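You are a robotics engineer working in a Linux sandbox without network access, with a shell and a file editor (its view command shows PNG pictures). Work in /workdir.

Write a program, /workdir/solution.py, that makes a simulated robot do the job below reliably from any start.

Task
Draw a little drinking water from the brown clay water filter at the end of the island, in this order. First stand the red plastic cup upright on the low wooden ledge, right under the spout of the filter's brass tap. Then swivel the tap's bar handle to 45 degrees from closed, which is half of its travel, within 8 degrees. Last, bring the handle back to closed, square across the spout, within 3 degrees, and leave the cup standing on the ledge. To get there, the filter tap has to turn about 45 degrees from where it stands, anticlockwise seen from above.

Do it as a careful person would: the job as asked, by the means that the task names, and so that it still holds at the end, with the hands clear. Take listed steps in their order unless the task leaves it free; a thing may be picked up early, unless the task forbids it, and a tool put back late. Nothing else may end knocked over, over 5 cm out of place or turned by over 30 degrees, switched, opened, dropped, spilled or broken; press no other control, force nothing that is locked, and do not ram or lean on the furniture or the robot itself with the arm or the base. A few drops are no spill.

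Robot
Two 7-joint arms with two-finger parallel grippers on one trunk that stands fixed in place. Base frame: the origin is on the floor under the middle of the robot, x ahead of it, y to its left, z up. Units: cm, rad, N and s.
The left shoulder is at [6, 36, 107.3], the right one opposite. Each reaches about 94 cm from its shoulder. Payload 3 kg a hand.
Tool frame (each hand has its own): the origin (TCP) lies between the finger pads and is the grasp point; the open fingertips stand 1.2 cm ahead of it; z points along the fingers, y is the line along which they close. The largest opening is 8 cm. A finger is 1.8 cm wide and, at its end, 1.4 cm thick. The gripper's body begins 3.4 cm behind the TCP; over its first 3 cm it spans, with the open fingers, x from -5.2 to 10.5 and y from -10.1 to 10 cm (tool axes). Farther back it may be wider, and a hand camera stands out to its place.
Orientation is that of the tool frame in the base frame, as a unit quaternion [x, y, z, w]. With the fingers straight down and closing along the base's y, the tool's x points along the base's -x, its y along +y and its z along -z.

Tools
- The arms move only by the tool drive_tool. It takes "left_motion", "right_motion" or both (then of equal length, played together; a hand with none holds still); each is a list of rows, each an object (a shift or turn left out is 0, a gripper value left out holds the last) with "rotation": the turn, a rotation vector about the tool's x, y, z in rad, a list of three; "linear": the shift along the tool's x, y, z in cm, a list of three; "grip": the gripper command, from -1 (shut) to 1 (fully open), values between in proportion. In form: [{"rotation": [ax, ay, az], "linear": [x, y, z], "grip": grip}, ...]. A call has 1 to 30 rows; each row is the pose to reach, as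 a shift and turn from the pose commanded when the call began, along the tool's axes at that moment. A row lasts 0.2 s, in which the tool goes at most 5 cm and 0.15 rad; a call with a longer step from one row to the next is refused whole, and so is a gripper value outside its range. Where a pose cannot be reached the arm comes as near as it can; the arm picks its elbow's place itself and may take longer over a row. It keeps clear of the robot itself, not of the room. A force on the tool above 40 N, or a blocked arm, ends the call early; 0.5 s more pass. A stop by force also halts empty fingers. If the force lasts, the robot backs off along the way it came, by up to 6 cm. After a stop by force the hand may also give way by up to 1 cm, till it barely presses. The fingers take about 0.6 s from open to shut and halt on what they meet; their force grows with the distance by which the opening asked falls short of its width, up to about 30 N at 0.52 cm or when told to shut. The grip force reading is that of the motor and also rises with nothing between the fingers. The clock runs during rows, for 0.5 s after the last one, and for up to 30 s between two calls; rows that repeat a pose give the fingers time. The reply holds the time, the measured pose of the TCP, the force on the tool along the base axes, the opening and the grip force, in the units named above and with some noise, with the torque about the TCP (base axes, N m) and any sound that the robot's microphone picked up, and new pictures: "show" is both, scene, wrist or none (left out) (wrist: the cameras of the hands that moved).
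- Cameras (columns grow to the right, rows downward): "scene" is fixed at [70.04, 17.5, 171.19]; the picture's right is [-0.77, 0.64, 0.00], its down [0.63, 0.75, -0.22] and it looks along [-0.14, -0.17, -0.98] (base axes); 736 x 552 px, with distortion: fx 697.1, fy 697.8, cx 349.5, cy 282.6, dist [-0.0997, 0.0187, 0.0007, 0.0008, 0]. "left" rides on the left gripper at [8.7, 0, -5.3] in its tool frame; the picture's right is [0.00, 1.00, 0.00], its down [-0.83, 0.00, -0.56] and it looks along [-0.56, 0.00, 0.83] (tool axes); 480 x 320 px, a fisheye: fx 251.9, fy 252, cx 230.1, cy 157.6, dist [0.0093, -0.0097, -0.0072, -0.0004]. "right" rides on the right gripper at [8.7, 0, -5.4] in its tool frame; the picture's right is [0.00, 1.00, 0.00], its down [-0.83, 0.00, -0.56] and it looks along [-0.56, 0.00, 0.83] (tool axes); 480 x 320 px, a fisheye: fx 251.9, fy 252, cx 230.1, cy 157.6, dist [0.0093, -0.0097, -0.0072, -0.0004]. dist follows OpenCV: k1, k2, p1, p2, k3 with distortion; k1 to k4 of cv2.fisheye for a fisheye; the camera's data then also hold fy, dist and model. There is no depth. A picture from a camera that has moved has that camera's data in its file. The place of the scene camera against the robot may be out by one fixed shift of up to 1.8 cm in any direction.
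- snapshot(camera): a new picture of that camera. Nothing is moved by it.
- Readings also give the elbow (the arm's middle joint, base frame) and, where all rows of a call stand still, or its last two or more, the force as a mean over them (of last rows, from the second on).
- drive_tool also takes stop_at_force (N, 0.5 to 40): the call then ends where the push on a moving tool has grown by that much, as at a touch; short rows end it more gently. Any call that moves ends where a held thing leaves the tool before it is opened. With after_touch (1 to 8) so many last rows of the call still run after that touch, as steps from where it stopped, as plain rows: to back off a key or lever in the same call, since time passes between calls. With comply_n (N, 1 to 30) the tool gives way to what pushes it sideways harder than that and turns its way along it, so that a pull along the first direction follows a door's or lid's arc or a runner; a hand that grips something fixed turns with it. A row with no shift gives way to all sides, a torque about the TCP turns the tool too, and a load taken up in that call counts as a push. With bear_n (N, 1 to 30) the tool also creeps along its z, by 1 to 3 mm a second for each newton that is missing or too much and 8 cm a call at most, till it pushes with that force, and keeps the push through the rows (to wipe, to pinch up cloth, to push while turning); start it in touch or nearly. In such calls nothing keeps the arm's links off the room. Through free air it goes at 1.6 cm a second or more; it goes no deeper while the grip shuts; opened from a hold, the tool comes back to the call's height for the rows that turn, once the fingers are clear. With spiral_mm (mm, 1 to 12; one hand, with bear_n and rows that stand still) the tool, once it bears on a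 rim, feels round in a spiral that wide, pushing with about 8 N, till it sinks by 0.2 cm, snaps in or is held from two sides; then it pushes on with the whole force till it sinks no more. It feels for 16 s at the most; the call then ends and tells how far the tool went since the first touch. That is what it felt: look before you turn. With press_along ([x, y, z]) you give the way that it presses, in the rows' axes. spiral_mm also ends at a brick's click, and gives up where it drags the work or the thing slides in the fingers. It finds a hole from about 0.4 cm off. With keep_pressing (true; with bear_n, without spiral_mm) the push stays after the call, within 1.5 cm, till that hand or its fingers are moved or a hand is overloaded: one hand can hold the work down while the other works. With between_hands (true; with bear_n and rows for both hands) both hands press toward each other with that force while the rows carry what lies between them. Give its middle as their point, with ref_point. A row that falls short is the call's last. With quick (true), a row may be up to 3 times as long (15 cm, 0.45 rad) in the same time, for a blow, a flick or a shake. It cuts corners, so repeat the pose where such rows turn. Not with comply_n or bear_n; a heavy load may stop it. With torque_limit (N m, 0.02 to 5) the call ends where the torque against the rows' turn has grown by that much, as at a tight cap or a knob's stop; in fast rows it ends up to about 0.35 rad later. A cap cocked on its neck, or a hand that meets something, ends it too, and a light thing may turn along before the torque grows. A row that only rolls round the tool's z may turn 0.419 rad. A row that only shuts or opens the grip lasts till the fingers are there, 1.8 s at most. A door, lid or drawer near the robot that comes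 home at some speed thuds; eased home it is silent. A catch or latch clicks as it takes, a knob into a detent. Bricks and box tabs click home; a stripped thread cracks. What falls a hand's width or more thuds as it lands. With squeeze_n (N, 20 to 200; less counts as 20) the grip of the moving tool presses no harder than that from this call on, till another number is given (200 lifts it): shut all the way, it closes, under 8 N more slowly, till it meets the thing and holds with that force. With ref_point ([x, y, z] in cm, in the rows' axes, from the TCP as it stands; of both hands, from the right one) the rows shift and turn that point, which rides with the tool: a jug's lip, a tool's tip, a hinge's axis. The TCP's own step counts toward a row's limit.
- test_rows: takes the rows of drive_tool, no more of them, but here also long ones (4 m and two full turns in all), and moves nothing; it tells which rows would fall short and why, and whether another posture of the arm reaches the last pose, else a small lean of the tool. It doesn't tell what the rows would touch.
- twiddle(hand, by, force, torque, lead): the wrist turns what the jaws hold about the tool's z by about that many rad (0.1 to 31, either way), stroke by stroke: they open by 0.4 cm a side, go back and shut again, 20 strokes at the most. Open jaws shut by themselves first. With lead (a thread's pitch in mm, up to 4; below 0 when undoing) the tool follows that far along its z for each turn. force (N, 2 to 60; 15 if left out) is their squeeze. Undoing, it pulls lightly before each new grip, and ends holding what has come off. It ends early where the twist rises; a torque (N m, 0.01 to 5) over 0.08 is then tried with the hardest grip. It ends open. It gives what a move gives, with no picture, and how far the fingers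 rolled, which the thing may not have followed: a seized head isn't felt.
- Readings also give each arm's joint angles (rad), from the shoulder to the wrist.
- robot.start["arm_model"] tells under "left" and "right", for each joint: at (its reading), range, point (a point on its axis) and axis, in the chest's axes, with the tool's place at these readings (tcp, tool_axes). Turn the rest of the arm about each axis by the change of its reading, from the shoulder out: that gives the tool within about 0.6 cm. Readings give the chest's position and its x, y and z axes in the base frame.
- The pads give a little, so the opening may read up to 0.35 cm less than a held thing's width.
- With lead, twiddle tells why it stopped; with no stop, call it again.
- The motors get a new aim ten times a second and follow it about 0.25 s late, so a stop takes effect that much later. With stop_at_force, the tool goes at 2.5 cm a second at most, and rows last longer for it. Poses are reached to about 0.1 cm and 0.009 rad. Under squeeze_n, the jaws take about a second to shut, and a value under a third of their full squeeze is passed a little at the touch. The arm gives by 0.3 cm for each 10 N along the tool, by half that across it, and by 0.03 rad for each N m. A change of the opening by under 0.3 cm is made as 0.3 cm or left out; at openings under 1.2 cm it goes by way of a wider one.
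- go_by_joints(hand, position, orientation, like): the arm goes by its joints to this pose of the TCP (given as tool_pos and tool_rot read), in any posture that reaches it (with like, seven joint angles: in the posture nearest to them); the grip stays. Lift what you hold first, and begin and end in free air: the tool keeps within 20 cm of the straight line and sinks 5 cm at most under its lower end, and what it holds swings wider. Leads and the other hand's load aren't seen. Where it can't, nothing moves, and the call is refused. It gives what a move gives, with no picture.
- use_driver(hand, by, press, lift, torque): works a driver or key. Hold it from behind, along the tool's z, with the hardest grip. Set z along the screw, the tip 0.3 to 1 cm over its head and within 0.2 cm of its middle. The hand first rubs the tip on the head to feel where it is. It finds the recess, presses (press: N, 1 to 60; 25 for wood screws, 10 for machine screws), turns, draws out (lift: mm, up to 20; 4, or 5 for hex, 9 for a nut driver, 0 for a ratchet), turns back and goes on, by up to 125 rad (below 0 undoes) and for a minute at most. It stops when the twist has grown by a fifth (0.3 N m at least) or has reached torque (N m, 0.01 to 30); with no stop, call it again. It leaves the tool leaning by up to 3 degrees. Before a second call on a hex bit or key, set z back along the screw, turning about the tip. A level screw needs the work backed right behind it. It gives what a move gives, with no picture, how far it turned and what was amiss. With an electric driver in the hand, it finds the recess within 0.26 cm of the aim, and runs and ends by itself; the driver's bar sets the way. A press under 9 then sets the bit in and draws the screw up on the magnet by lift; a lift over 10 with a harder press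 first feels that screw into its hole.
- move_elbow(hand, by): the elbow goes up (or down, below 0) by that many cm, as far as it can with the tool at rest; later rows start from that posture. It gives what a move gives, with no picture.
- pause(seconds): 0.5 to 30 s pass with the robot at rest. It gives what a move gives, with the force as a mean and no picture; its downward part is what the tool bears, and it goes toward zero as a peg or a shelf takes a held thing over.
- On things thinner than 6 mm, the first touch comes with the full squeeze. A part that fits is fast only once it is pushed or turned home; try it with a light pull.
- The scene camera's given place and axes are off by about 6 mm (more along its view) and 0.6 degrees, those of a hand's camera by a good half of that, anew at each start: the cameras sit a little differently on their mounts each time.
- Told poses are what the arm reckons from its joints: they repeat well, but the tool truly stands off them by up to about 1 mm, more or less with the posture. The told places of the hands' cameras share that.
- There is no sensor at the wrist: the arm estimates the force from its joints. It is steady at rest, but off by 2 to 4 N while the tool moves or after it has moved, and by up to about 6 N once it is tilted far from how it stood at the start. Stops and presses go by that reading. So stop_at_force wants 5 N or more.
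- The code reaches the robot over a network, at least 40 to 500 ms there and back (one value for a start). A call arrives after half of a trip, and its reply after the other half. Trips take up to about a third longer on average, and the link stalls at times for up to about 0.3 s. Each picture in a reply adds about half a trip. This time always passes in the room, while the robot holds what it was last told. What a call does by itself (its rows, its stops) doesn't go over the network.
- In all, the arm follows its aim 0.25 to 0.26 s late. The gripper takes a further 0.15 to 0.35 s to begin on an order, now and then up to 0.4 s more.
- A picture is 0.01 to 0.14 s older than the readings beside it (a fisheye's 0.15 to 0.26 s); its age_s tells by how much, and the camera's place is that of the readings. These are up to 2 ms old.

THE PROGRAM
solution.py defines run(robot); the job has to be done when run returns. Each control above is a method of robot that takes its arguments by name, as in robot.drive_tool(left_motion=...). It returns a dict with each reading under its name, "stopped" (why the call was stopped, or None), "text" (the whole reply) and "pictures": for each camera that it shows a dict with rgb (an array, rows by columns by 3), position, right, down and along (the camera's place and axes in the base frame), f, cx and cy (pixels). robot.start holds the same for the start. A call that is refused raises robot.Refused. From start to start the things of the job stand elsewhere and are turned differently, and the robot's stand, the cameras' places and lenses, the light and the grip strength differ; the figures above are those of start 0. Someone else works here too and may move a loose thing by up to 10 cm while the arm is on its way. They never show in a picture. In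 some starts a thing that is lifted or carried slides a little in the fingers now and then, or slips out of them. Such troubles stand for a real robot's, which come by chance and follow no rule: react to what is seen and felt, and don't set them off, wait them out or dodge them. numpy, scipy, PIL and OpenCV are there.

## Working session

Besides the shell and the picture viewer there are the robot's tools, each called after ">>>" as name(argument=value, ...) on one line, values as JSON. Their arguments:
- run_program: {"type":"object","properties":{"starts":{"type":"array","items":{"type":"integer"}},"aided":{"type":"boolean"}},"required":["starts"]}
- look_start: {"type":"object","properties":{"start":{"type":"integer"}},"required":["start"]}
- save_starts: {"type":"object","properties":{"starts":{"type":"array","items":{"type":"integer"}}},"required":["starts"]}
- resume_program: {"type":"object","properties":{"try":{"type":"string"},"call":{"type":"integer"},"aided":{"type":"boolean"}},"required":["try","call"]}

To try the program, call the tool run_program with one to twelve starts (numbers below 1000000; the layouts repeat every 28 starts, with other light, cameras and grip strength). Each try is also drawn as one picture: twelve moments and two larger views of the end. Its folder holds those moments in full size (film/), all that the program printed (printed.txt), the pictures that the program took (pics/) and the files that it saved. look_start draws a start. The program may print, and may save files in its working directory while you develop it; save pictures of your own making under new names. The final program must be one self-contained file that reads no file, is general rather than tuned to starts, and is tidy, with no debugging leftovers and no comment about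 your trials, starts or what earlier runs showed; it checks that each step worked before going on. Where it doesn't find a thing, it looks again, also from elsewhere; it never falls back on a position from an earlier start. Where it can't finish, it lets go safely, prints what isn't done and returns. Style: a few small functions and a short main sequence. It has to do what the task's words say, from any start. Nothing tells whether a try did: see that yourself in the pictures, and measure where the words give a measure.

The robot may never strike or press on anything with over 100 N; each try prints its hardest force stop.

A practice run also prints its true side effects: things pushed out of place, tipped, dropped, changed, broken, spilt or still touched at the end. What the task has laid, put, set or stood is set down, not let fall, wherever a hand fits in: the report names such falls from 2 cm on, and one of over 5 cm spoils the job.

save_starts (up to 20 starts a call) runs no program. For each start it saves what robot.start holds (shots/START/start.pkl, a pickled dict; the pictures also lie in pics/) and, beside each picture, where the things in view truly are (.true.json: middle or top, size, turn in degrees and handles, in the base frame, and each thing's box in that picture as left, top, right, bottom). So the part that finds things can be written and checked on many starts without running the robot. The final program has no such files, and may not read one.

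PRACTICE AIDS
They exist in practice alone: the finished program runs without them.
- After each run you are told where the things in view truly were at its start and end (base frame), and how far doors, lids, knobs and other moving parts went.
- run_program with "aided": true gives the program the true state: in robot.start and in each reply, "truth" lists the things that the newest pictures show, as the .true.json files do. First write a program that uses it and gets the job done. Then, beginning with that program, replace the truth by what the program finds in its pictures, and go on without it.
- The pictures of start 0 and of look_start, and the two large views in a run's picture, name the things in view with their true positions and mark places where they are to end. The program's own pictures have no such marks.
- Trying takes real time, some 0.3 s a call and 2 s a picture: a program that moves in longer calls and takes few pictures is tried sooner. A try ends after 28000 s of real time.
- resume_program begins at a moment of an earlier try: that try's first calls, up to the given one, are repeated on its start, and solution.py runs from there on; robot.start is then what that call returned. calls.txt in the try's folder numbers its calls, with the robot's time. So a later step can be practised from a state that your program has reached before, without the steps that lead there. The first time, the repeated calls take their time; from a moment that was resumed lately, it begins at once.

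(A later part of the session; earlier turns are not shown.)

View /workdir/pics/sheet0.png

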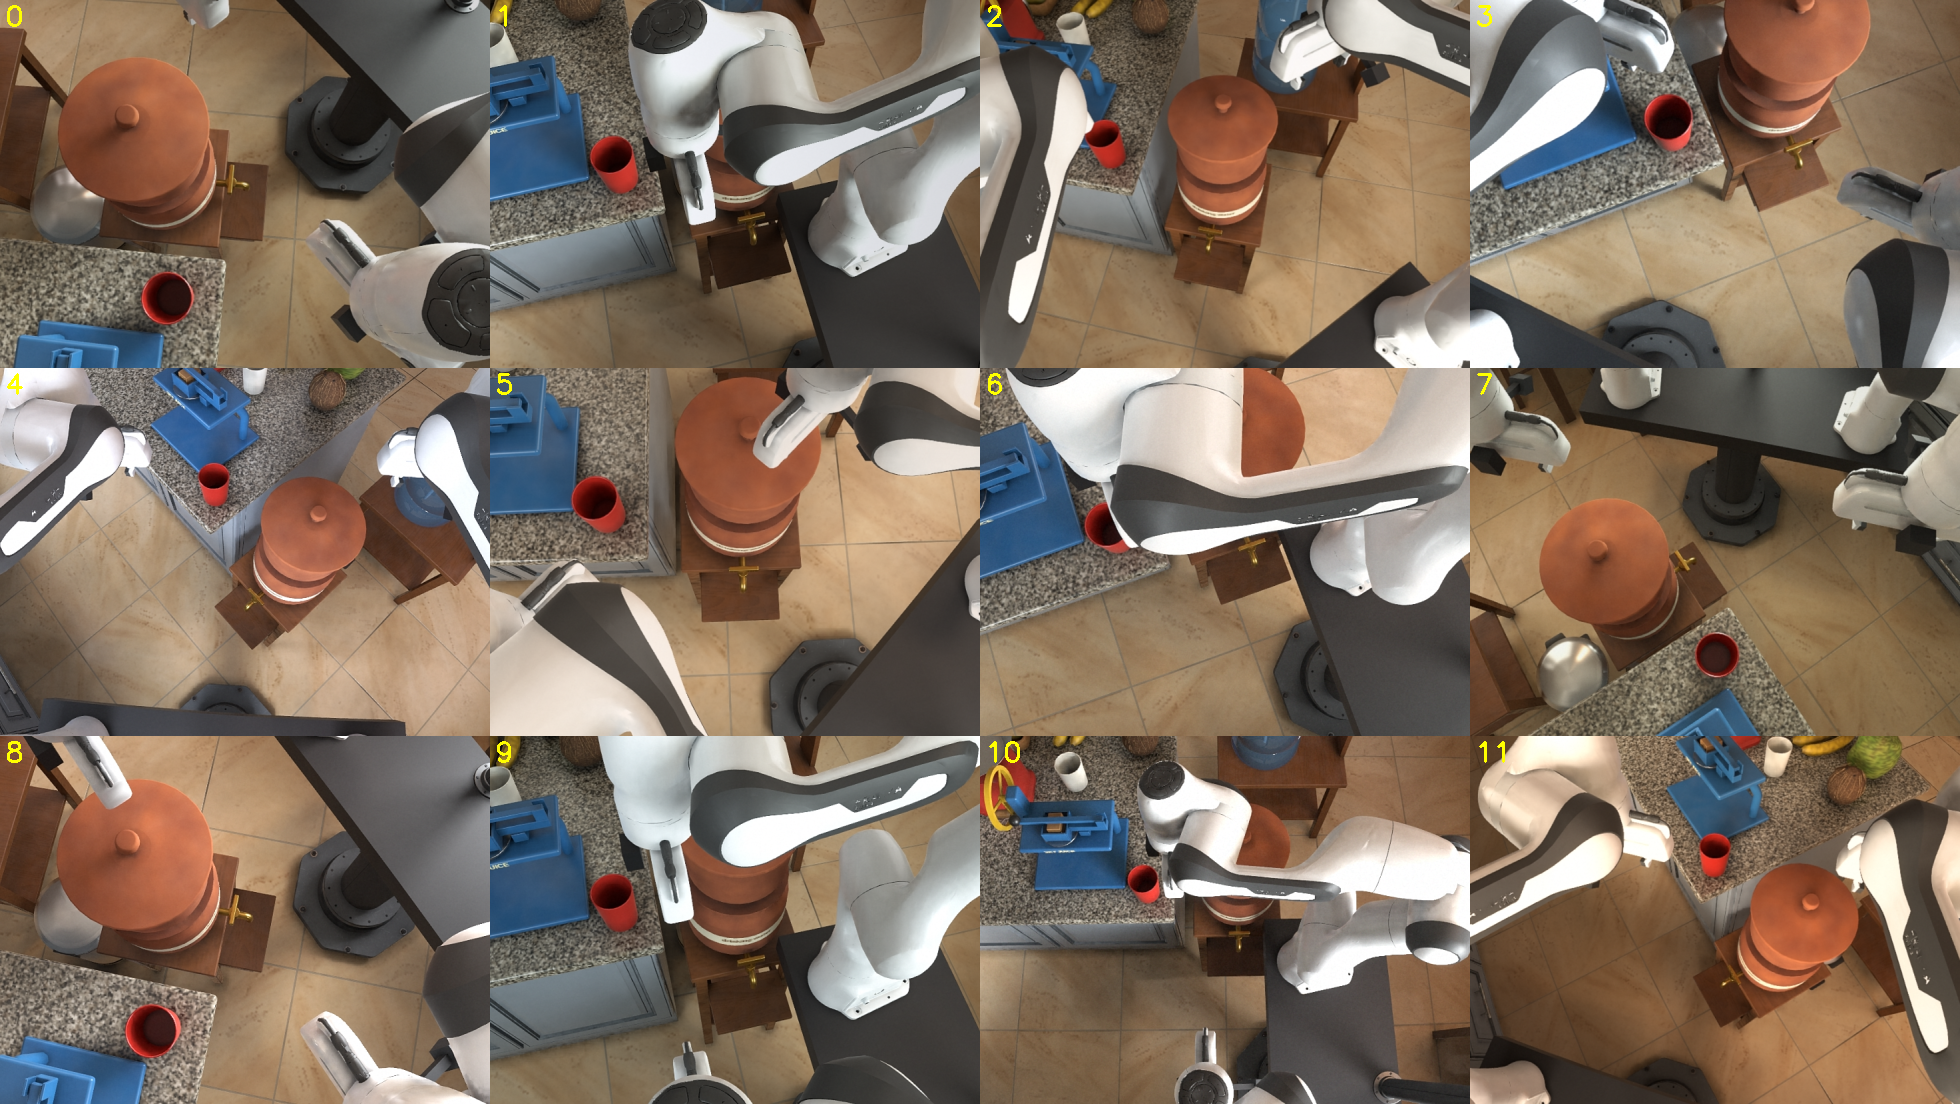

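View /workdir/pics/sheet1.png

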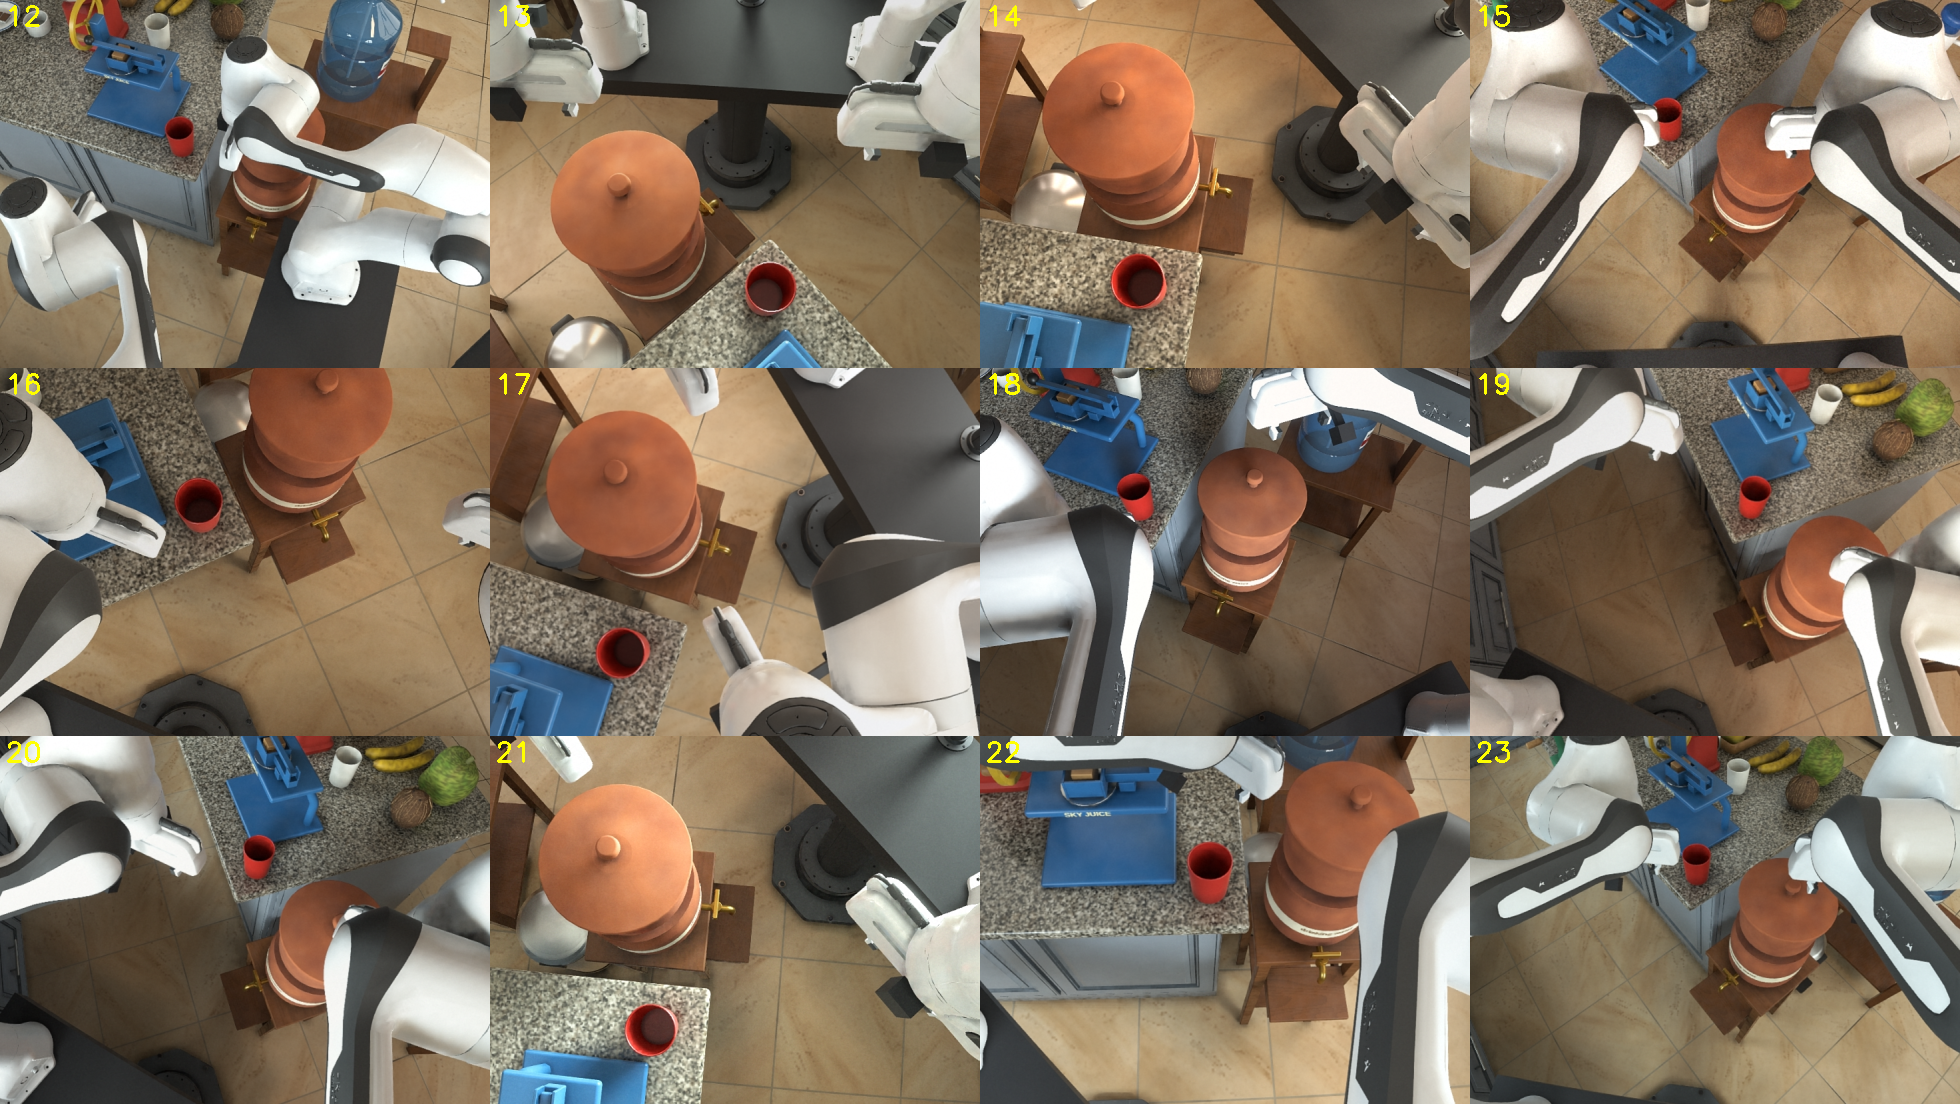

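View /workdir/pics/sheet2.png

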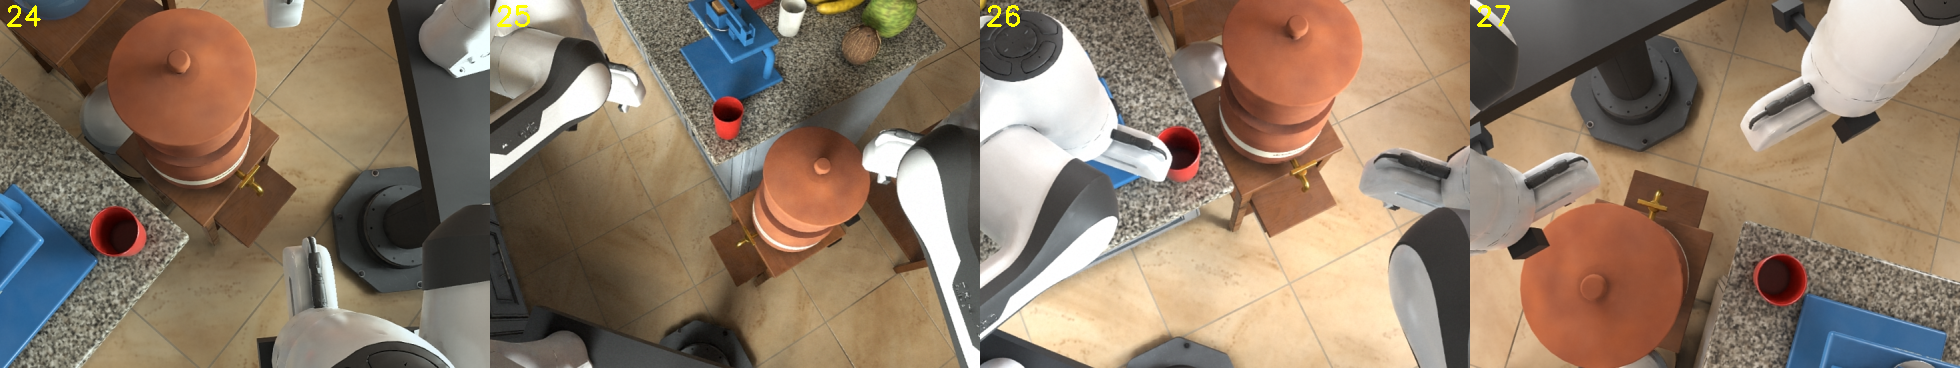

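```bash
cd /workdir; cat > tab.py <<'E'
import pickle,json,glob,numpy as np
def load(s): return pickle.load(open(f'shots/{s}/start.pkl','rb'))
def truth(s):
    T={}
    for f in glob.glob(f'shots/{s}/pics/*.true.json'):
        for t in json.load(open(f))['things']: T.setdefault(t['name'],t)
    return T
if __name__=='__main__':
  for s in range(28):
    T=truth(s);d=load(s)
    c=T['plastic cup'];l=T["filter's cup ledge"];t=T['filter tap']
    print(s,'cup',c['centre'],c['size'],'ledge',l['top'],l['size'],l['yaw'],'tap',t['centre'],t['pivot'][2],t['now'],t['shut_open'],t['axis'][2],'lid',T['filter lid']['centre'],T['filter lid']['size'])
    print('    L',d['left_tool_pos'],'R',d['right_tool_pos'],'chest',d['chest position'],'cam',d['pictures']['scene']['position'],d['pictures']['scene']['along'],[ (k,v.get('centre')) for k,v in T.items() if 'filter' not in k and 'cup' not in k and 'pusher' not in k])
E
python3 tab.py
```

```text
0 cup [78.5, 12.0, 96.3] [7.6, 7.2, 9.5] ledge [53.4, 1.8, 52.6] [10.0, 10.0] -45.0 tap [55.9, -0.7, 73.7] 72.0 0.0 [0.0, 90.0] 1.0 lid [66.5, -11.3, 105.5] [23.6, 23.6, 5.8]
    L [58.63, 28.23, 112.33] R [52.81, -16.27, 119.65] chest [-0.0, -0.01, 107.3] cam [ 70.04  17.5  171.19] [-0.1386 -0.1656 -0.9764] [('ice shaver', [99.7, 17.0, 104.0])]
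1 cup [49.0, -52.0, 96.3] [7.6, 7.2, 9.5] ledge [24.0, -41.5, 52.6] [10.0, 10.0] -90.0 tap [24.0, -45.0, 73.7] 72.0 0.0 [0.0, 90.0] 1.0 lid [24.0, -60.0, 105.5] [23.6, 23.6, 5.8]
    L [58.76, -4.23, 114.7] R [37.01, -39.73, 112.74] chest [-0.02, -0.01, 107.31] cam [ 39.31  -8.32 172.3 ] [-0.102  -0.4197 -0.9019] [('ice shaver disc', [68.0, -61.5, 109.5]), ('ice shaver', [67.5, -63.5, 104.0])]
2 cup [75.0, 1.4, 96.3] [7.6, 7.2, 9.5] ledge [49.9, -8.8, 52.6] [10.0, 10.0] -45.0 tap [52.3, -11.3, 73.7] 72.0 0.0 [0.0, 90.0] 1.0 lid [62.9, -21.9, 105.5] [23.6, 23.6, 5.8]
    L [57.98, 14.22, 121.83] R [49.49, -31.49, 122.26] chest [-0.0, -0.01, 107.31] cam [ 21.07   8.6  168.36] [ 0.3911 -0.2579 -0.8835] [('ice shaver disc', [95.1, 8.1, 109.5])]
3 cup [58.7, 14.8, 96.3] [7.6, 7.2, 9.5] ledge [68.9, -10.3, 52.6] [10.0, 10.0] 45.0 tap [71.4, -7.8, 73.7] 72.0 0.0 [0.0, 90.0] 1.0 lid [82.0, 2.8, 105.5] [23.6, 23.6, 5.8]
    L [58.22, 22.6, 120.31] R [54.3, -19.88, 115.94] chest [-0.01, -0.01, 107.31] cam [ 40.23   1.37 172.5 ] [ 0.1467  0.0654 -0.987 ] [('ice shaver disc', [52.0, 35.0, 109.5]), ('ice shaver', [53.7, 36.1, 104.0]), ('ice shaver wheel', [46.6, 49.6, 112.2])]
4 cup [71.4, 4.9, 96.3] [7.6, 7.2, 9.5] ledge [46.3, -5.3, 52.6] [10.0, 10.0] -45.0 tap [48.8, -7.8, 73.7] 72.0 0.0 [0.0, 90.0] 1.0 lid [59.4, -18.4, 105.5] [23.6, 23.6, 5.8]
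    L [62.96, 25.03, 114.71] R [59.11, -33.51, 121.81] chest [0.0, -0.0, 107.31] cam [ 26.43  -1.26 171.11] [ 0.3424  0.0213 -0.9393] [('ice shaver disc', [91.6, 11.7, 109.5]), ('ice shaver', [92.6, 9.9, 104.0]), ('ice shaver wheel', [106.2, 17.1, 112.2])]
5 cup [71.4, 12.0, 96.3] [7.6, 7.2, 9.5] ledge [46.3, 1.8, 52.6] [10.0, 10.0] -45.0 tap [48.8, -0.7, 73.7] 72.0 0.0 [0.0, 90.0] 1.0 lid [59.4, -11.3, 105.5] [23.6, 23.6, 5.8]
    L [54.82, 29.7, 118.68] R [52.12, -14.59, 112.8] chest [-0.01, -0.01, 107.3] cam [ 40.57  17.39 171.65] [ 0.1609 -0.17   -0.9722] [('ice shaver disc', [91.6, 18.7, 109.5]), ('ice shaver', [92.6, 17.0, 104.0])]
6 cup [49.0, -52.0, 96.3] [7.6, 7.2, 9.5] ledge [24.0, -41.5, 52.6] [10.0, 10.0] -90.0 tap [24.0, -45.0, 73.7] 72.0 0.0 [0.0, 90.0] 1.0 lid [24.0, -60.0, 105.5] [23.6, 23.6, 5.8]
    L [52.96, -7.05, 120.24] R [42.55, -51.59, 119.06] chest [0.0, 0.0, 107.29] cam [ 38.41 -29.34 176.16] [-0.0562 -0.161  -0.9853] [('ice shaver disc', [68.0, -61.5, 109.5]), ('ice shaver', [67.5, -63.5, 104.0]), ('ice shaver wheel', [82.1, -68.0, 112.2])]
7 cup [78.5, 4.9, 96.3] [7.6, 7.2, 9.5] ledge [53.4, -5.3, 52.6] [10.0, 10.0] -45.0 tap [55.9, -7.8, 73.7] 72.0 0.0 [0.0, 90.0] 1.0 lid [66.5, -18.4, 105.5] [23.6, 23.6, 5.8]
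    L [57.87, 25.29, 119.51] R [57.23, -32.09, 116.93] chest [-0.01, 0.01, 107.3] cam [ 82.37   3.59 168.87] [-0.2931 -0.0615 -0.9541] [('ice shaver disc', [98.6, 11.7, 109.5])]
8 cup [71.4, 4.9, 96.3] [7.6, 7.2, 9.5] ledge [46.3, -5.3, 52.6] [10.0, 10.0] -45.0 tap [48.8, -7.8, 73.7] 72.0 0.0 [0.0, 90.0] 1.0 lid [59.4, -18.4, 105.5] [23.6, 23.6, 5.8]
    L [53.49, 24.16, 116.55] R [57.5, -27.84, 114.64] chest [-0.01, 0.01, 107.31] cam [ 59.31   9.4  170.58] [-0.0918 -0.141  -0.9857] [('ice shaver disc', [91.6, 11.7, 109.5])]
9 cup [49.0, -52.0, 96.3] [7.6, 7.2, 9.5] ledge [24.0, -41.5, 52.6] [10.0, 10.0] -90.0 tap [24.0, -45.0, 73.7] 72.0 0.0 [0.0, 90.0] 1.0 lid [24.0, -60.0, 105.5] [23.6, 23.6, 5.8]
    L [40.48, -6.78, 112.18] R [38.52, -41.73, 117.29] chest [0.01, 0.02, 107.28] cam [ 39.53  -4.26 170.87] [-0.1071 -0.4669 -0.8778] [('ice shaver disc', [68.0, -61.5, 109.5]), ('ice shaver', [67.5, -63.5, 104.0])]
10 cup [49.0, -52.0, 96.3] [7.6, 7.2, 9.5] ledge [24.0, -41.5, 52.6] [10.0, 10.0] -90.0 tap [24.0, -45.0, 73.7] 72.0 0.0 [0.0, 90.0] 1.0 lid [24.0, -60.0, 105.5] [23.6, 23.6, 5.8]
    L [33.32, -3.99, 113.35] R [38.93, -48.32, 120.88] chest [-0.01, -0.01, 107.31] cam [ 31.28  -8.29 209.31] [-0.0024 -0.2804 -0.9599] [('ice shaver disc', [68.0, -61.5, 109.5]), ('ice shaver', [67.5, -63.5, 104.0])]
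11 cup [75.0, 1.4, 96.3] [7.6, 7.2, 9.5] ledge [49.9, -8.8, 52.6] [10.0, 10.0] -45.0 tap [52.3, -11.3, 73.7] 72.0 0.0 [0.0, 90.0] 1.0 lid [62.9, -21.9, 105.5] [23.6, 23.6, 5.8]
    L [57.31, 14.74, 117.43] R [60.26, -30.94, 121.06] chest [-0.01, 0.01, 107.3] cam [ 29.84  -8.81 168.5 ] [ 0.3531  0.1008 -0.9301] [('ice shaver disc', [95.1, 8.1, 109.5]), ('ice shaver', [96.2, 6.4, 104.0])]
12 cup [49.0, -52.0, 96.3] [7.6, 7.2, 9.5] ledge [24.0, -41.5, 52.6] [10.0, 10.0] -90.0 tap [24.0, -45.0, 73.7] 72.0 0.0 [0.0, 90.0] 1.0 lid [24.0, -60.0, 105.5] [23.6, 23.6, 5.8]
    L [48.06, -6.36, 119.32] R [28.92, -43.68, 116.57] chest [0.0, 0.01, 107.29] cam [ 13.09   9.56 202.3 ] [ 0.1502 -0.4312 -0.8897] [('ice shaver disc', [68.0, -61.5, 109.5])]
13 cup [71.4, 4.9, 96.3] [7.6, 7.2, 9.5] ledge [46.3, -5.3, 52.6] [10.0, 10.0] -45.0 tap [48.8, -7.8, 73.7] 72.0 0.0 [0.0, 90.0] 1.0 lid [59.4, -18.4, 105.5] [23.6, 23.6, 5.8]
    L [58.55, 19.1, 121.24] R [53.58, -28.33, 118.55] chest [-0.0, -0.02, 107.31] cam [ 83.02  -1.74 165.9 ] [-0.3911 -0.0264 -0.92  ] [('ice shaver disc', [91.6, 11.7, 109.5]), ('ice shaver', [92.6, 9.9, 104.0])]
14 cup [78.5, 12.1, 96.3] [7.6, 7.2, 9.5] ledge [53.4, 1.8, 52.6] [10.0, 10.0] -45.0 tap [55.9, -0.7, 73.7] 72.0 0.0 [0.0, 90.0] 1.0 lid [66.5, -11.3, 105.5] [23.6, 23.6, 5.8]
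    L [48.38, 24.46, 115.78] R [63.08, -28.67, 112.98] chest [-0.0, 0.0, 107.3] cam [ 74.13  23.89 167.87] [-0.1879 -0.2544 -0.9487] []
15 cup [71.4, 12.0, 96.3] [7.6, 7.2, 9.5] ledge [46.3, 1.8, 52.6] [10.0, 10.0] -45.0 tap [48.8, -0.7, 73.7] 72.0 0.0 [0.0, 90.0] 1.0 lid [59.4, -11.3, 105.5] [23.6, 23.6, 5.8]
    L [51.43, 20.87, 118.4] R [50.21, -16.03, 117.98] chest [-0.0, 0.01, 107.3] cam [ 24.15   5.96 169.18] [ 0.3753 -0.0127 -0.9268] [('ice shaver disc', [91.6, 18.8, 109.5])]
16 cup [58.7, 14.8, 96.3] [7.6, 7.2, 9.5] ledge [68.9, -10.3, 52.6] [10.0, 10.0] 45.0 tap [71.4, -7.8, 73.7] 72.0 0.0 [0.0, 90.0] 1.0 lid [82.0, 2.8, 105.5] [23.6, 23.6, 5.8]
    L [47.87, 23.97, 114.51] R [62.33, -24.57, 118.84] chest [0.01, -0.01, 107.31] cam [ 42.19   2.76 172.68] [ 0.1457  0.0553 -0.9878] [('ice shaver disc', [52.0, 35.0, 109.5]), ('ice shaver', [53.7, 36.1, 104.0]), ('ice shaver wheel', [46.6, 49.6, 112.2])]
17 cup [71.4, 5.0, 96.3] [7.6, 7.2, 9.5] ledge [46.3, -5.3, 52.6] [10.0, 10.0] -45.0 tap [48.8, -7.8, 73.7] 72.0 0.0 [0.0, 90.0] 1.0 lid [59.4, -18.4, 105.5] [23.6, 23.6, 5.8]
    L [56.11, 17.05, 117.97] R [46.73, -23.34, 119.51] chest [0.01, -0.01, 107.31] cam [ 57.41   8.48 172.16] [-0.0663 -0.1267 -0.9897] [('ice shaver disc', [91.6, 11.7, 109.5]), ('ice shaver', [92.6, 9.9, 104.0])]
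18 cup [78.5, 12.0, 96.3] [7.6, 7.2, 9.5] ledge [53.4, 1.8, 52.6] [10.0, 10.0] -45.0 tap [55.9, -0.7, 73.7] 72.0 0.0 [0.0, 90.0] 1.0 lid [66.5, -11.3, 105.5] [23.6, 23.6, 5.8]
    L [52.14, 24.24, 118.6] R [63.87, -17.04, 122.13] chest [-0.0, -0.0, 107.3] cam [ 28.39  13.64 166.38] [ 0.3997 -0.1621 -0.9022] []
19 cup [75.0, 1.4, 96.3] [7.6, 7.2, 9.5] ledge [49.9, -8.8, 52.6] [10.0, 10.0] -45.0 tap [52.3, -11.3, 73.7] 72.0 0.0 [0.0, 90.0] 1.0 lid [62.9, -21.9, 105.5] [23.6, 23.6, 5.8]
    L [60.57, 23.3, 122.33] R [54.02, -26.71, 114.16] chest [0.01, 0.01, 107.31] cam [ 27.57  -4.43 169.96] [ 0.3408  0.1486 -0.9283] [('ice shaver disc', [95.1, 8.1, 109.5])]
20 cup [75.0, 1.4, 96.3] [7.6, 7.2, 9.5] ledge [49.9, -8.8, 52.6] [10.0, 10.0] -45.0 tap [52.3, -11.3, 73.7] 72.0 0.0 [0.0, 90.0] 1.0 lid [62.9, -21.9, 105.5] [23.6, 23.6, 5.8]
    L [52.59, 12.38, 120.48] R [52.21, -29.07, 121.7] chest [-0.01, 0.0, 107.3] cam [ 31.04 -13.05 169.73] [ 0.3276  0.1662 -0.9301] [('ice shaver disc', [95.1, 8.1, 109.5])]
21 cup [74.9, 8.5, 96.3] [7.6, 7.2, 9.5] ledge [49.9, -1.7, 52.6] [10.0, 10.0] -45.0 tap [52.3, -4.2, 73.7] 72.0 0.0 [0.0, 90.0] 1.0 lid [62.9, -14.8, 105.5] [23.6, 23.6, 5.8]
    L [46.76, 22.4, 120.19] R [60.37, -26.29, 119.54] chest [-0.01, -0.0, 107.29] cam [ 63.58  11.26 170.95] [-0.1042 -0.1248 -0.9867] []
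22 cup [58.7, 14.8, 96.3] [7.6, 7.2, 9.5] ledge [68.9, -10.3, 52.6] [10.0, 10.0] 45.0 tap [71.4, -7.8, 73.7] 72.0 0.0 [0.0, 90.0] 1.0 lid [82.0, 2.8, 105.5] [23.6, 23.6, 5.8]
    L [64.57, 18.81, 113.3] R [58.29, -19.72, 120.2] chest [0.02, -0.02, 107.3] cam [ 27.4  -12.88 167.52] [ 0.3166  0.2928 -0.9022] [('ice shaver disc', [52.0, 35.0, 109.5]), ('ice shaver', [53.7, 36.1, 104.0]), ('ice shaver wheel', [46.6, 49.6, 112.2]), ('dry coconut', [89.1, 49.5, 97.0])]
23 cup [75.0, 1.4, 96.3] [7.6, 7.2, 9.5] ledge [49.9, -8.8, 52.6] [10.0, 10.0] -45.0 tap [52.3, -11.3, 73.7] 72.0 0.0 [0.0, 90.0] 1.0 lid [62.9, -21.9, 105.5] [23.6, 23.6, 5.8]
    L [59.2, 12.55, 113.65] R [53.34, -26.68, 120.55] chest [-0.0, 0.01, 107.29] cam [ 19.13  -6.65 165.65] [ 0.4746  0.0577 -0.8783] [('ice shaver disc', [95.1, 8.1, 109.5]), ('ice shaver', [96.2, 6.4, 104.0])]
24 cup [78.5, 5.0, 96.3] [7.6, 7.2, 9.5] ledge [53.4, -5.3, 52.6] [10.0, 10.0] -45.0 tap [55.9, -7.8, 73.7] 72.0 0.0 [0.0, 90.0] 1.0 lid [66.5, -18.4, 105.5] [23.6, 23.6, 5.8]
    L [54.48, 21.44, 119.25] R [53.56, -21.78, 121.52] chest [-0.01, 0.02, 107.31] cam [ 61.51  14.69 171.58] [-0.0205 -0.2083 -0.9778] []
25 cup [75.0, 8.5, 96.3] [7.6, 7.2, 9.5] ledge [49.9, -1.8, 52.6] [10.0, 10.0] -45.0 tap [52.3, -4.2, 73.7] 72.0 0.0 [0.0, 90.0] 1.0 lid [62.9, -14.8, 105.5] [23.6, 23.6, 5.8]
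    L [61.36, 30.93, 115.27] R [56.2, -26.76, 121.95] chest [0.0, 0.01, 107.31] cam [ 30.89  -2.69 170.78] [ 0.3319  0.0884 -0.9392] [('ice shaver disc', [95.1, 15.2, 109.5]), ('ice shaver', [96.2, 13.4, 104.0])]
26 cup [58.7, 14.8, 96.3] [7.6, 7.2, 9.5] ledge [68.9, -10.3, 52.6] [10.0, 10.0] 45.0 tap [71.4, -7.8, 73.7] 72.0 0.0 [0.0, 90.0] 1.0 lid [82.0, 2.8, 105.5] [23.6, 23.6, 5.8]
    L [51.21, 21.95, 112.53] R [55.54, -19.15, 120.11] chest [-0.0, 0.01, 107.31] cam [ 37.72   1.62 172.07] [ 0.2214  0.0781 -0.972 ] [('ice shaver disc', [52.0, 35.0, 109.5]), ('ice shaver', [53.7, 36.1, 104.0])]
27 cup [75.0, 1.4, 96.3] [7.6, 7.2, 9.5] ledge [49.9, -8.8, 52.6] [10.0, 10.0] -45.0 tap [52.3, -11.3, 73.7] 72.0 0.0 [0.0, 90.0] 1.0 lid [62.9, -21.9, 105.5] [23.6, 23.6, 5.8]
    L [57.81, 12.71, 119.01] R [51.74, -23.33, 113.26] chest [0.0, 0.0, 107.31] cam [ 65.46  -6.94 171.76] [-0.1249  0.0674 -0.9899] [('ice shaver disc', [95.1, 8.2, 109.5]), ('ice shaver', [96.2, 6.4, 104.0])]
```

>>> look_start(start=1)

```text
time_s: 0.0
left_tool_pos: [58.76, -4.23, 114.7]
left_tool_rot: [0.0, 1.0, 0.0, 0.0]
left_ft_force: [0.0, 0.0, 0.0]
left_wrist_torque: [0.0, 0.0, 0.0]
left_finger_gap: 7.99
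left_finger_force: 0.0
left_joint angles: [0.585, 0.34, 0.082, 1.417, -0.028, 1.386, 0.667]
left_elbow: [20.89, 25.3, 134.32]
right_tool_pos: [37.01, -39.73, 112.74]
right_tool_rot: [0.001, 1.0, 0.001, 0.0]
right_ft_force: [0.0, 0.0, 0.0]
right_wrist_torque: [0.0, 0.0, 0.0]
right_finger_gap: 7.99
right_finger_force: 0.1
right_joint angles: [-0.073, -0.798, -0.037, 2.627, -0.026, 1.311, -0.091]
right_elbow: [-10.82, -35.1, 135.28]
chest position: [-0.02, -0.01, 107.31]
chest axes: [[1.0, -0.0002, 0.0], [0.0002, 1.0, 0.0], [0.0, 0.0, 1.0]]
pictures: runs/003_start1/pics/000_scene.png, runs/003_start1/pics/000_right.png, runs/003_start1/pics/000_left.png
```

>>> look_start(start=22)

```text
time_s: 0.0
left_tool_pos: [64.57, 18.81, 113.3]
left_tool_rot: [0.0, 1.0, 0.0, 0.0]
left_ft_force: [0.0, 0.0, 0.0]
left_wrist_torque: [0.0, 0.0, 0.0]
left_finger_gap: 8.01
left_finger_force: 0.0
left_joint angles: [0.195, 0.159, 0.098, 1.707, -0.016, 1.278, 0.295]
left_elbow: [18.71, 32.71, 137.2]
right_tool_pos: [58.29, -19.72, 120.2]
right_tool_rot: [0.0, 1.0, 0.0, 0.001]
right_ft_force: [0.0, 0.0, 0.0]
right_wrist_torque: [0.0, 0.0, 0.0]
right_finger_gap: 8.01
right_finger_force: 0.0
right_joint angles: [0.208, -0.049, 0.091, 1.789, 0.005, 1.4, 0.298]
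right_elbow: [12.38, -33.89, 139.29]
chest position: [0.02, -0.02, 107.3]
chest axes: [[1.0, -0.0002, 0.0], [0.0002, 1.0, 0.0], [0.0, 0.0, 1.0]]
pictures: runs/004_start22/pics/000_scene.png, runs/004_start22/pics/000_right.png, runs/004_start22/pics/000_left.png
```

View /workdir/runs/003_start1/pics/000_scene.png

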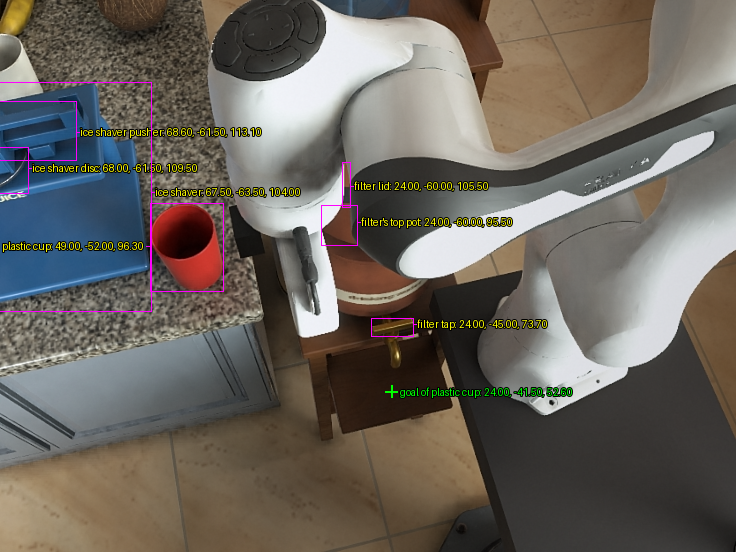

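View /workdir/runs/004_start22/pics/000_scene.png

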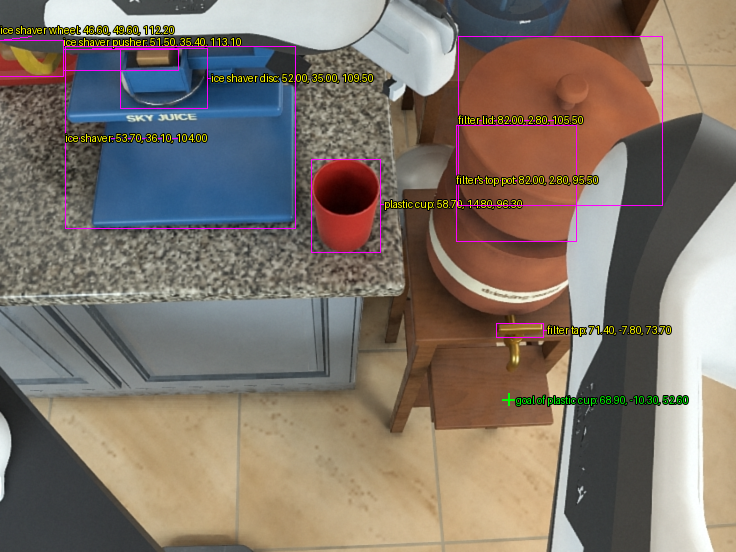

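```bash
cd /workdir; cat > s2.py <<'E'
from tab import *
import cv2
ims=[]
for s in [1,6,9,10,12,3,22,26]:
    d=load(s)
    ims.append(np.hstack([d['pictures'][c]['rgb'][:,:,::-1] for c in ('left','right')]))
cv2.imwrite('pics/w.png',np.vstack([np.hstack(ims[i:i+2]) for i in range(0,8,2)]))
E
python3 s2.py
```

```text
(no output)
```

View /workdir/pics/w.png

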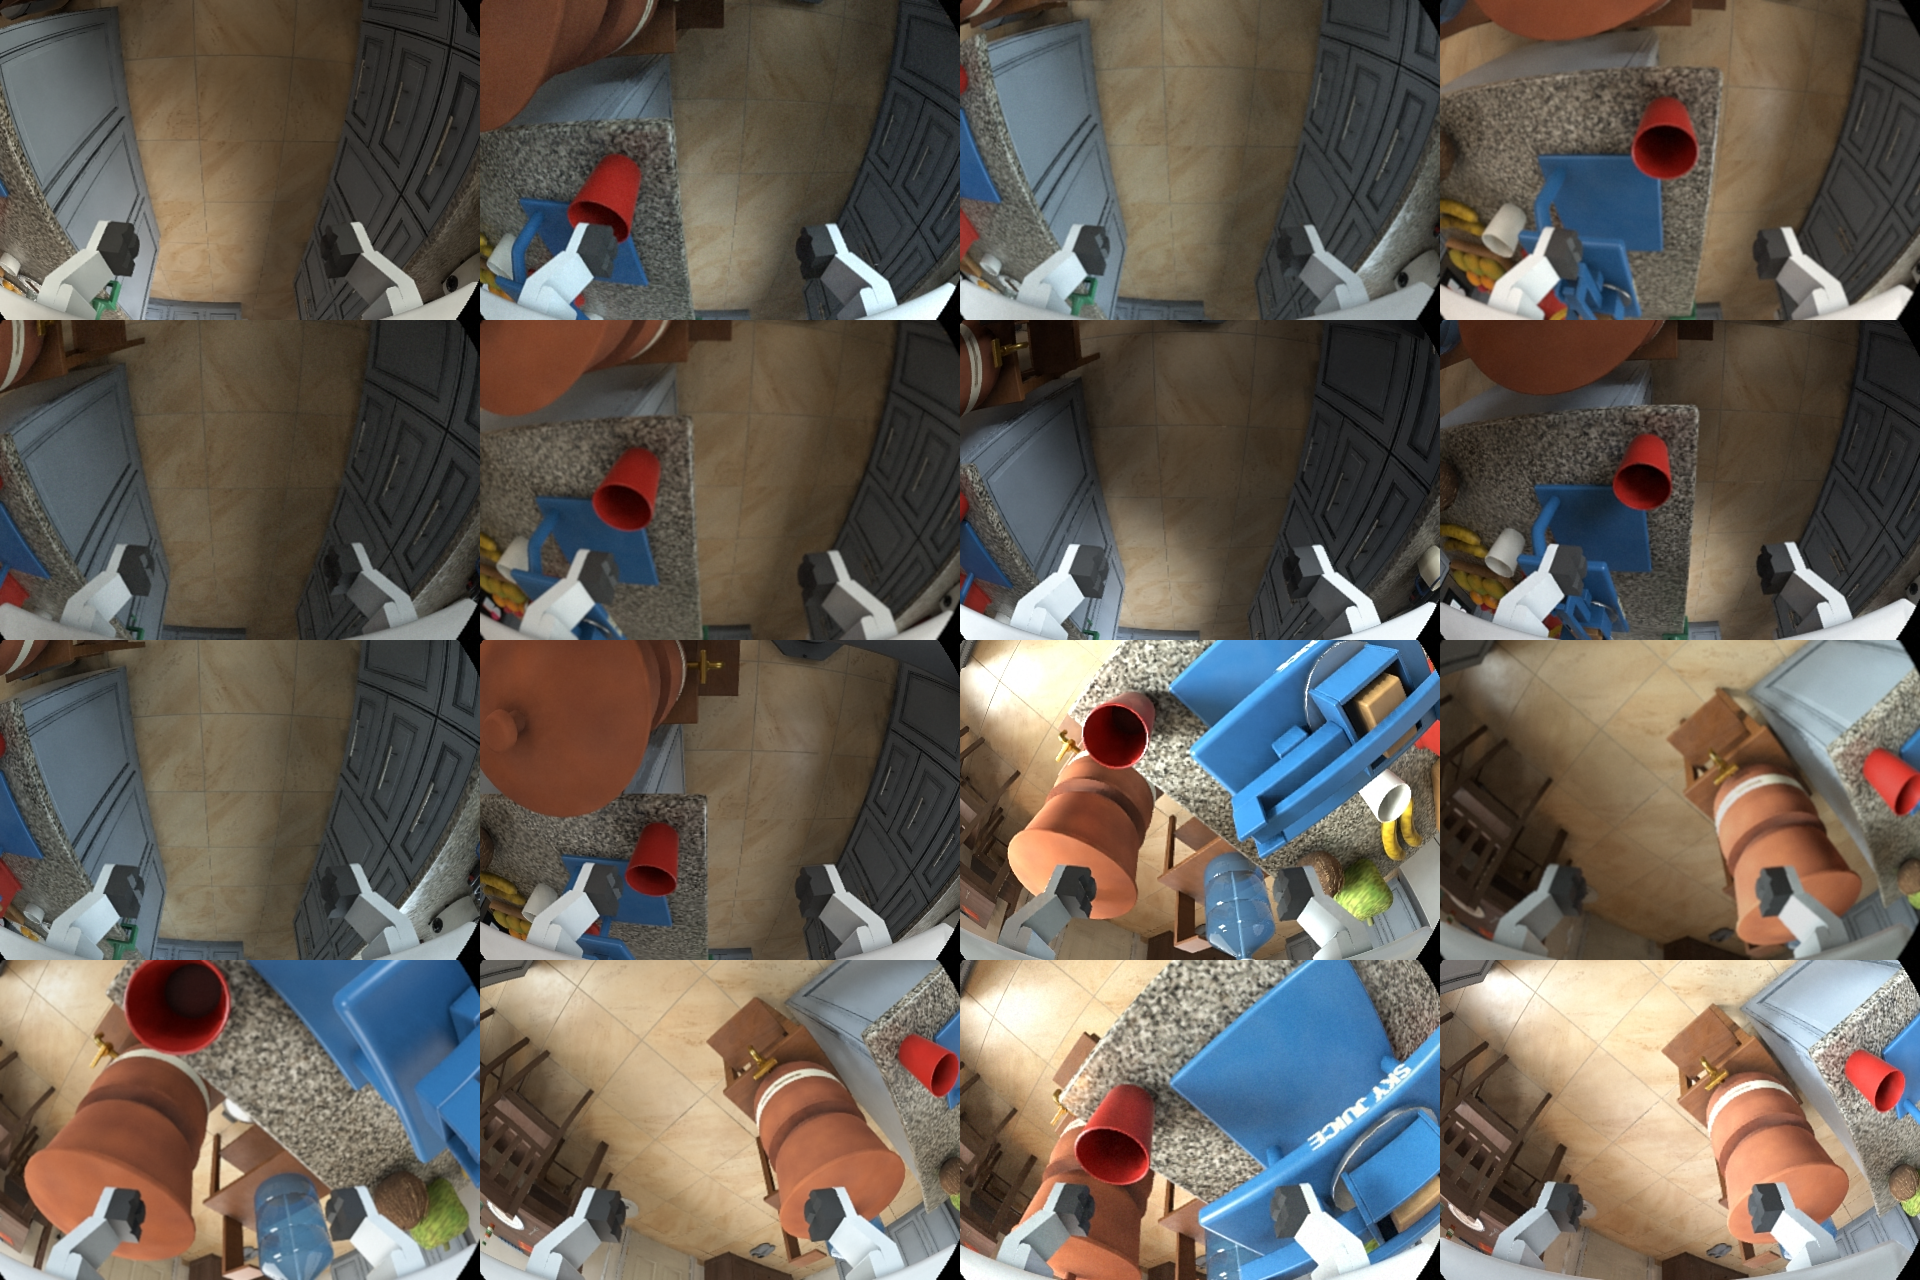

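```bash
cd /workdir; cat > geo.py <<'E'
import numpy as np, cv2, json, pickle, glob
from scipy.spatial.transform import Rotation as Rot
from tab import load, truth
def axes(p): return np.array([p['right'],p['down'],p['along']],float)
def project(p,P):
    c=(np.atleast_2d(P)-np.array(p['position']))@axes(p).T
    k=p['dist']
    if p['model']=='fisheye':
        r=np.hypot(c[:,0],c[:,1]); t=np.arctan2(r,c[:,2])
        td=t*(1+k[0]*t**2+k[1]*t**4+k[2]*t**6+k[3]*t**8)
        x,y=c[:,0]*td/np.maximum(r,1e-9),c[:,1]*td/np.maximum(r,1e-9)
    else:
        a,b=c[:,0]/c[:,2],c[:,1]/c[:,2]; r2=a*a+b*b
        g=1+k[0]*r2+k[1]*r2**2+k[4]*r2**3
        x=a*g+2*k[2]*a*b+k[3]*(r2+2*a*a); y=b*g+k[2]*(r2+2*b*b)+2*k[3]*a*b
    return np.c_[p['f']*x+p['cx'],p['fy']*y+p['cy']]
def rays(p,uv):
    uv=np.atleast_2d(np.array(uv,float)); K=np.array([[p['f'],0,p['cx']],[0,p['fy'],p['cy']],[0,0,1]])
    if p['model']=='fisheye':
        n=cv2.fisheye.undistortPoints(uv[:,None],K,np.array(p['dist'],float))[:,0]
    else: n=cv2.undistortPoints(uv[:,None],K,np.array(p['dist'],float))[:,0]
    d=np.c_[n,np.ones(len(n))]@axes(p)
    return d/np.linalg.norm(d,axis=1)[:,None]
def onz(p,uv,z):
    d=rays(p,uv);o=np.array(p['position']);return o+d*((z-o[2])/d[:,2])[:,None]
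def frame(s):
    T=truth(s%28); y=np.radians(T["filter's cup ledge"]['yaw']); o=np.array(T['filter tap']['centre']);o[2]=0
    return o,Rot.from_euler('z',y).as_matrix()
def tri(L):
    A=np.zeros((3,3));b=np.zeros(3)
    for o,d in L:
        M=np.eye(3)-np.outer(d,d);A+=M;b+=M@o
    x=np.linalg.solve(A,b)
    return x,[round(float(np.linalg.norm(np.cross(x-o,d))),2) for o,d in L]
def loadpic(f):
    p=json.load(open(f.replace('.png','.json')));p['rgb']=cv2.imread(f)[:,:,::-1].copy();return p
def crop(p,x0,y0,x1,y1,k,step=10):
    im=cv2.resize(p['rgb'][y0:y1,x0:x1,::-1],None,fx=k,fy=k,interpolation=cv2.INTER_CUBIC)
    for x in range((x0//step+1)*step,x1,step):
        X=int((x-x0+.5)*k);cv2.line(im,(X,0),(X,8),(0,255,0));
        if x%(2*step)==0: cv2.putText(im,str(x),(X-12,20),0,.4,(0,255,0))
    for y in range((y0//step+1)*step,y1,step):
        Y=int((y-y0+.5)*k);cv2.line(im,(0,Y),(8,Y),(0,255,0))
        if y%(2*step)==0: cv2.putText(im,str(y),(10,Y+4),0,.4,(0,255,0))
    return im
E
cat > s3.py <<'E'
from geo import *
ims=[]
for s in [22,1,0,5,9,27]:
    p=load(s)['pictures']['scene'];T=truth(s)
    x,y=project(p,np.array(T['filter tap']['centre'])-[0,0,6])[0].astype(int)
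    ims.append(crop(p,x-100,y-90,x+100,y+90,3))
cv2.imwrite('pics/w.png',np.vstack([np.hstack(ims[:3]),np.hstack(ims[3:])]))
E
python3 s3.py
```

```text
(no output)
```

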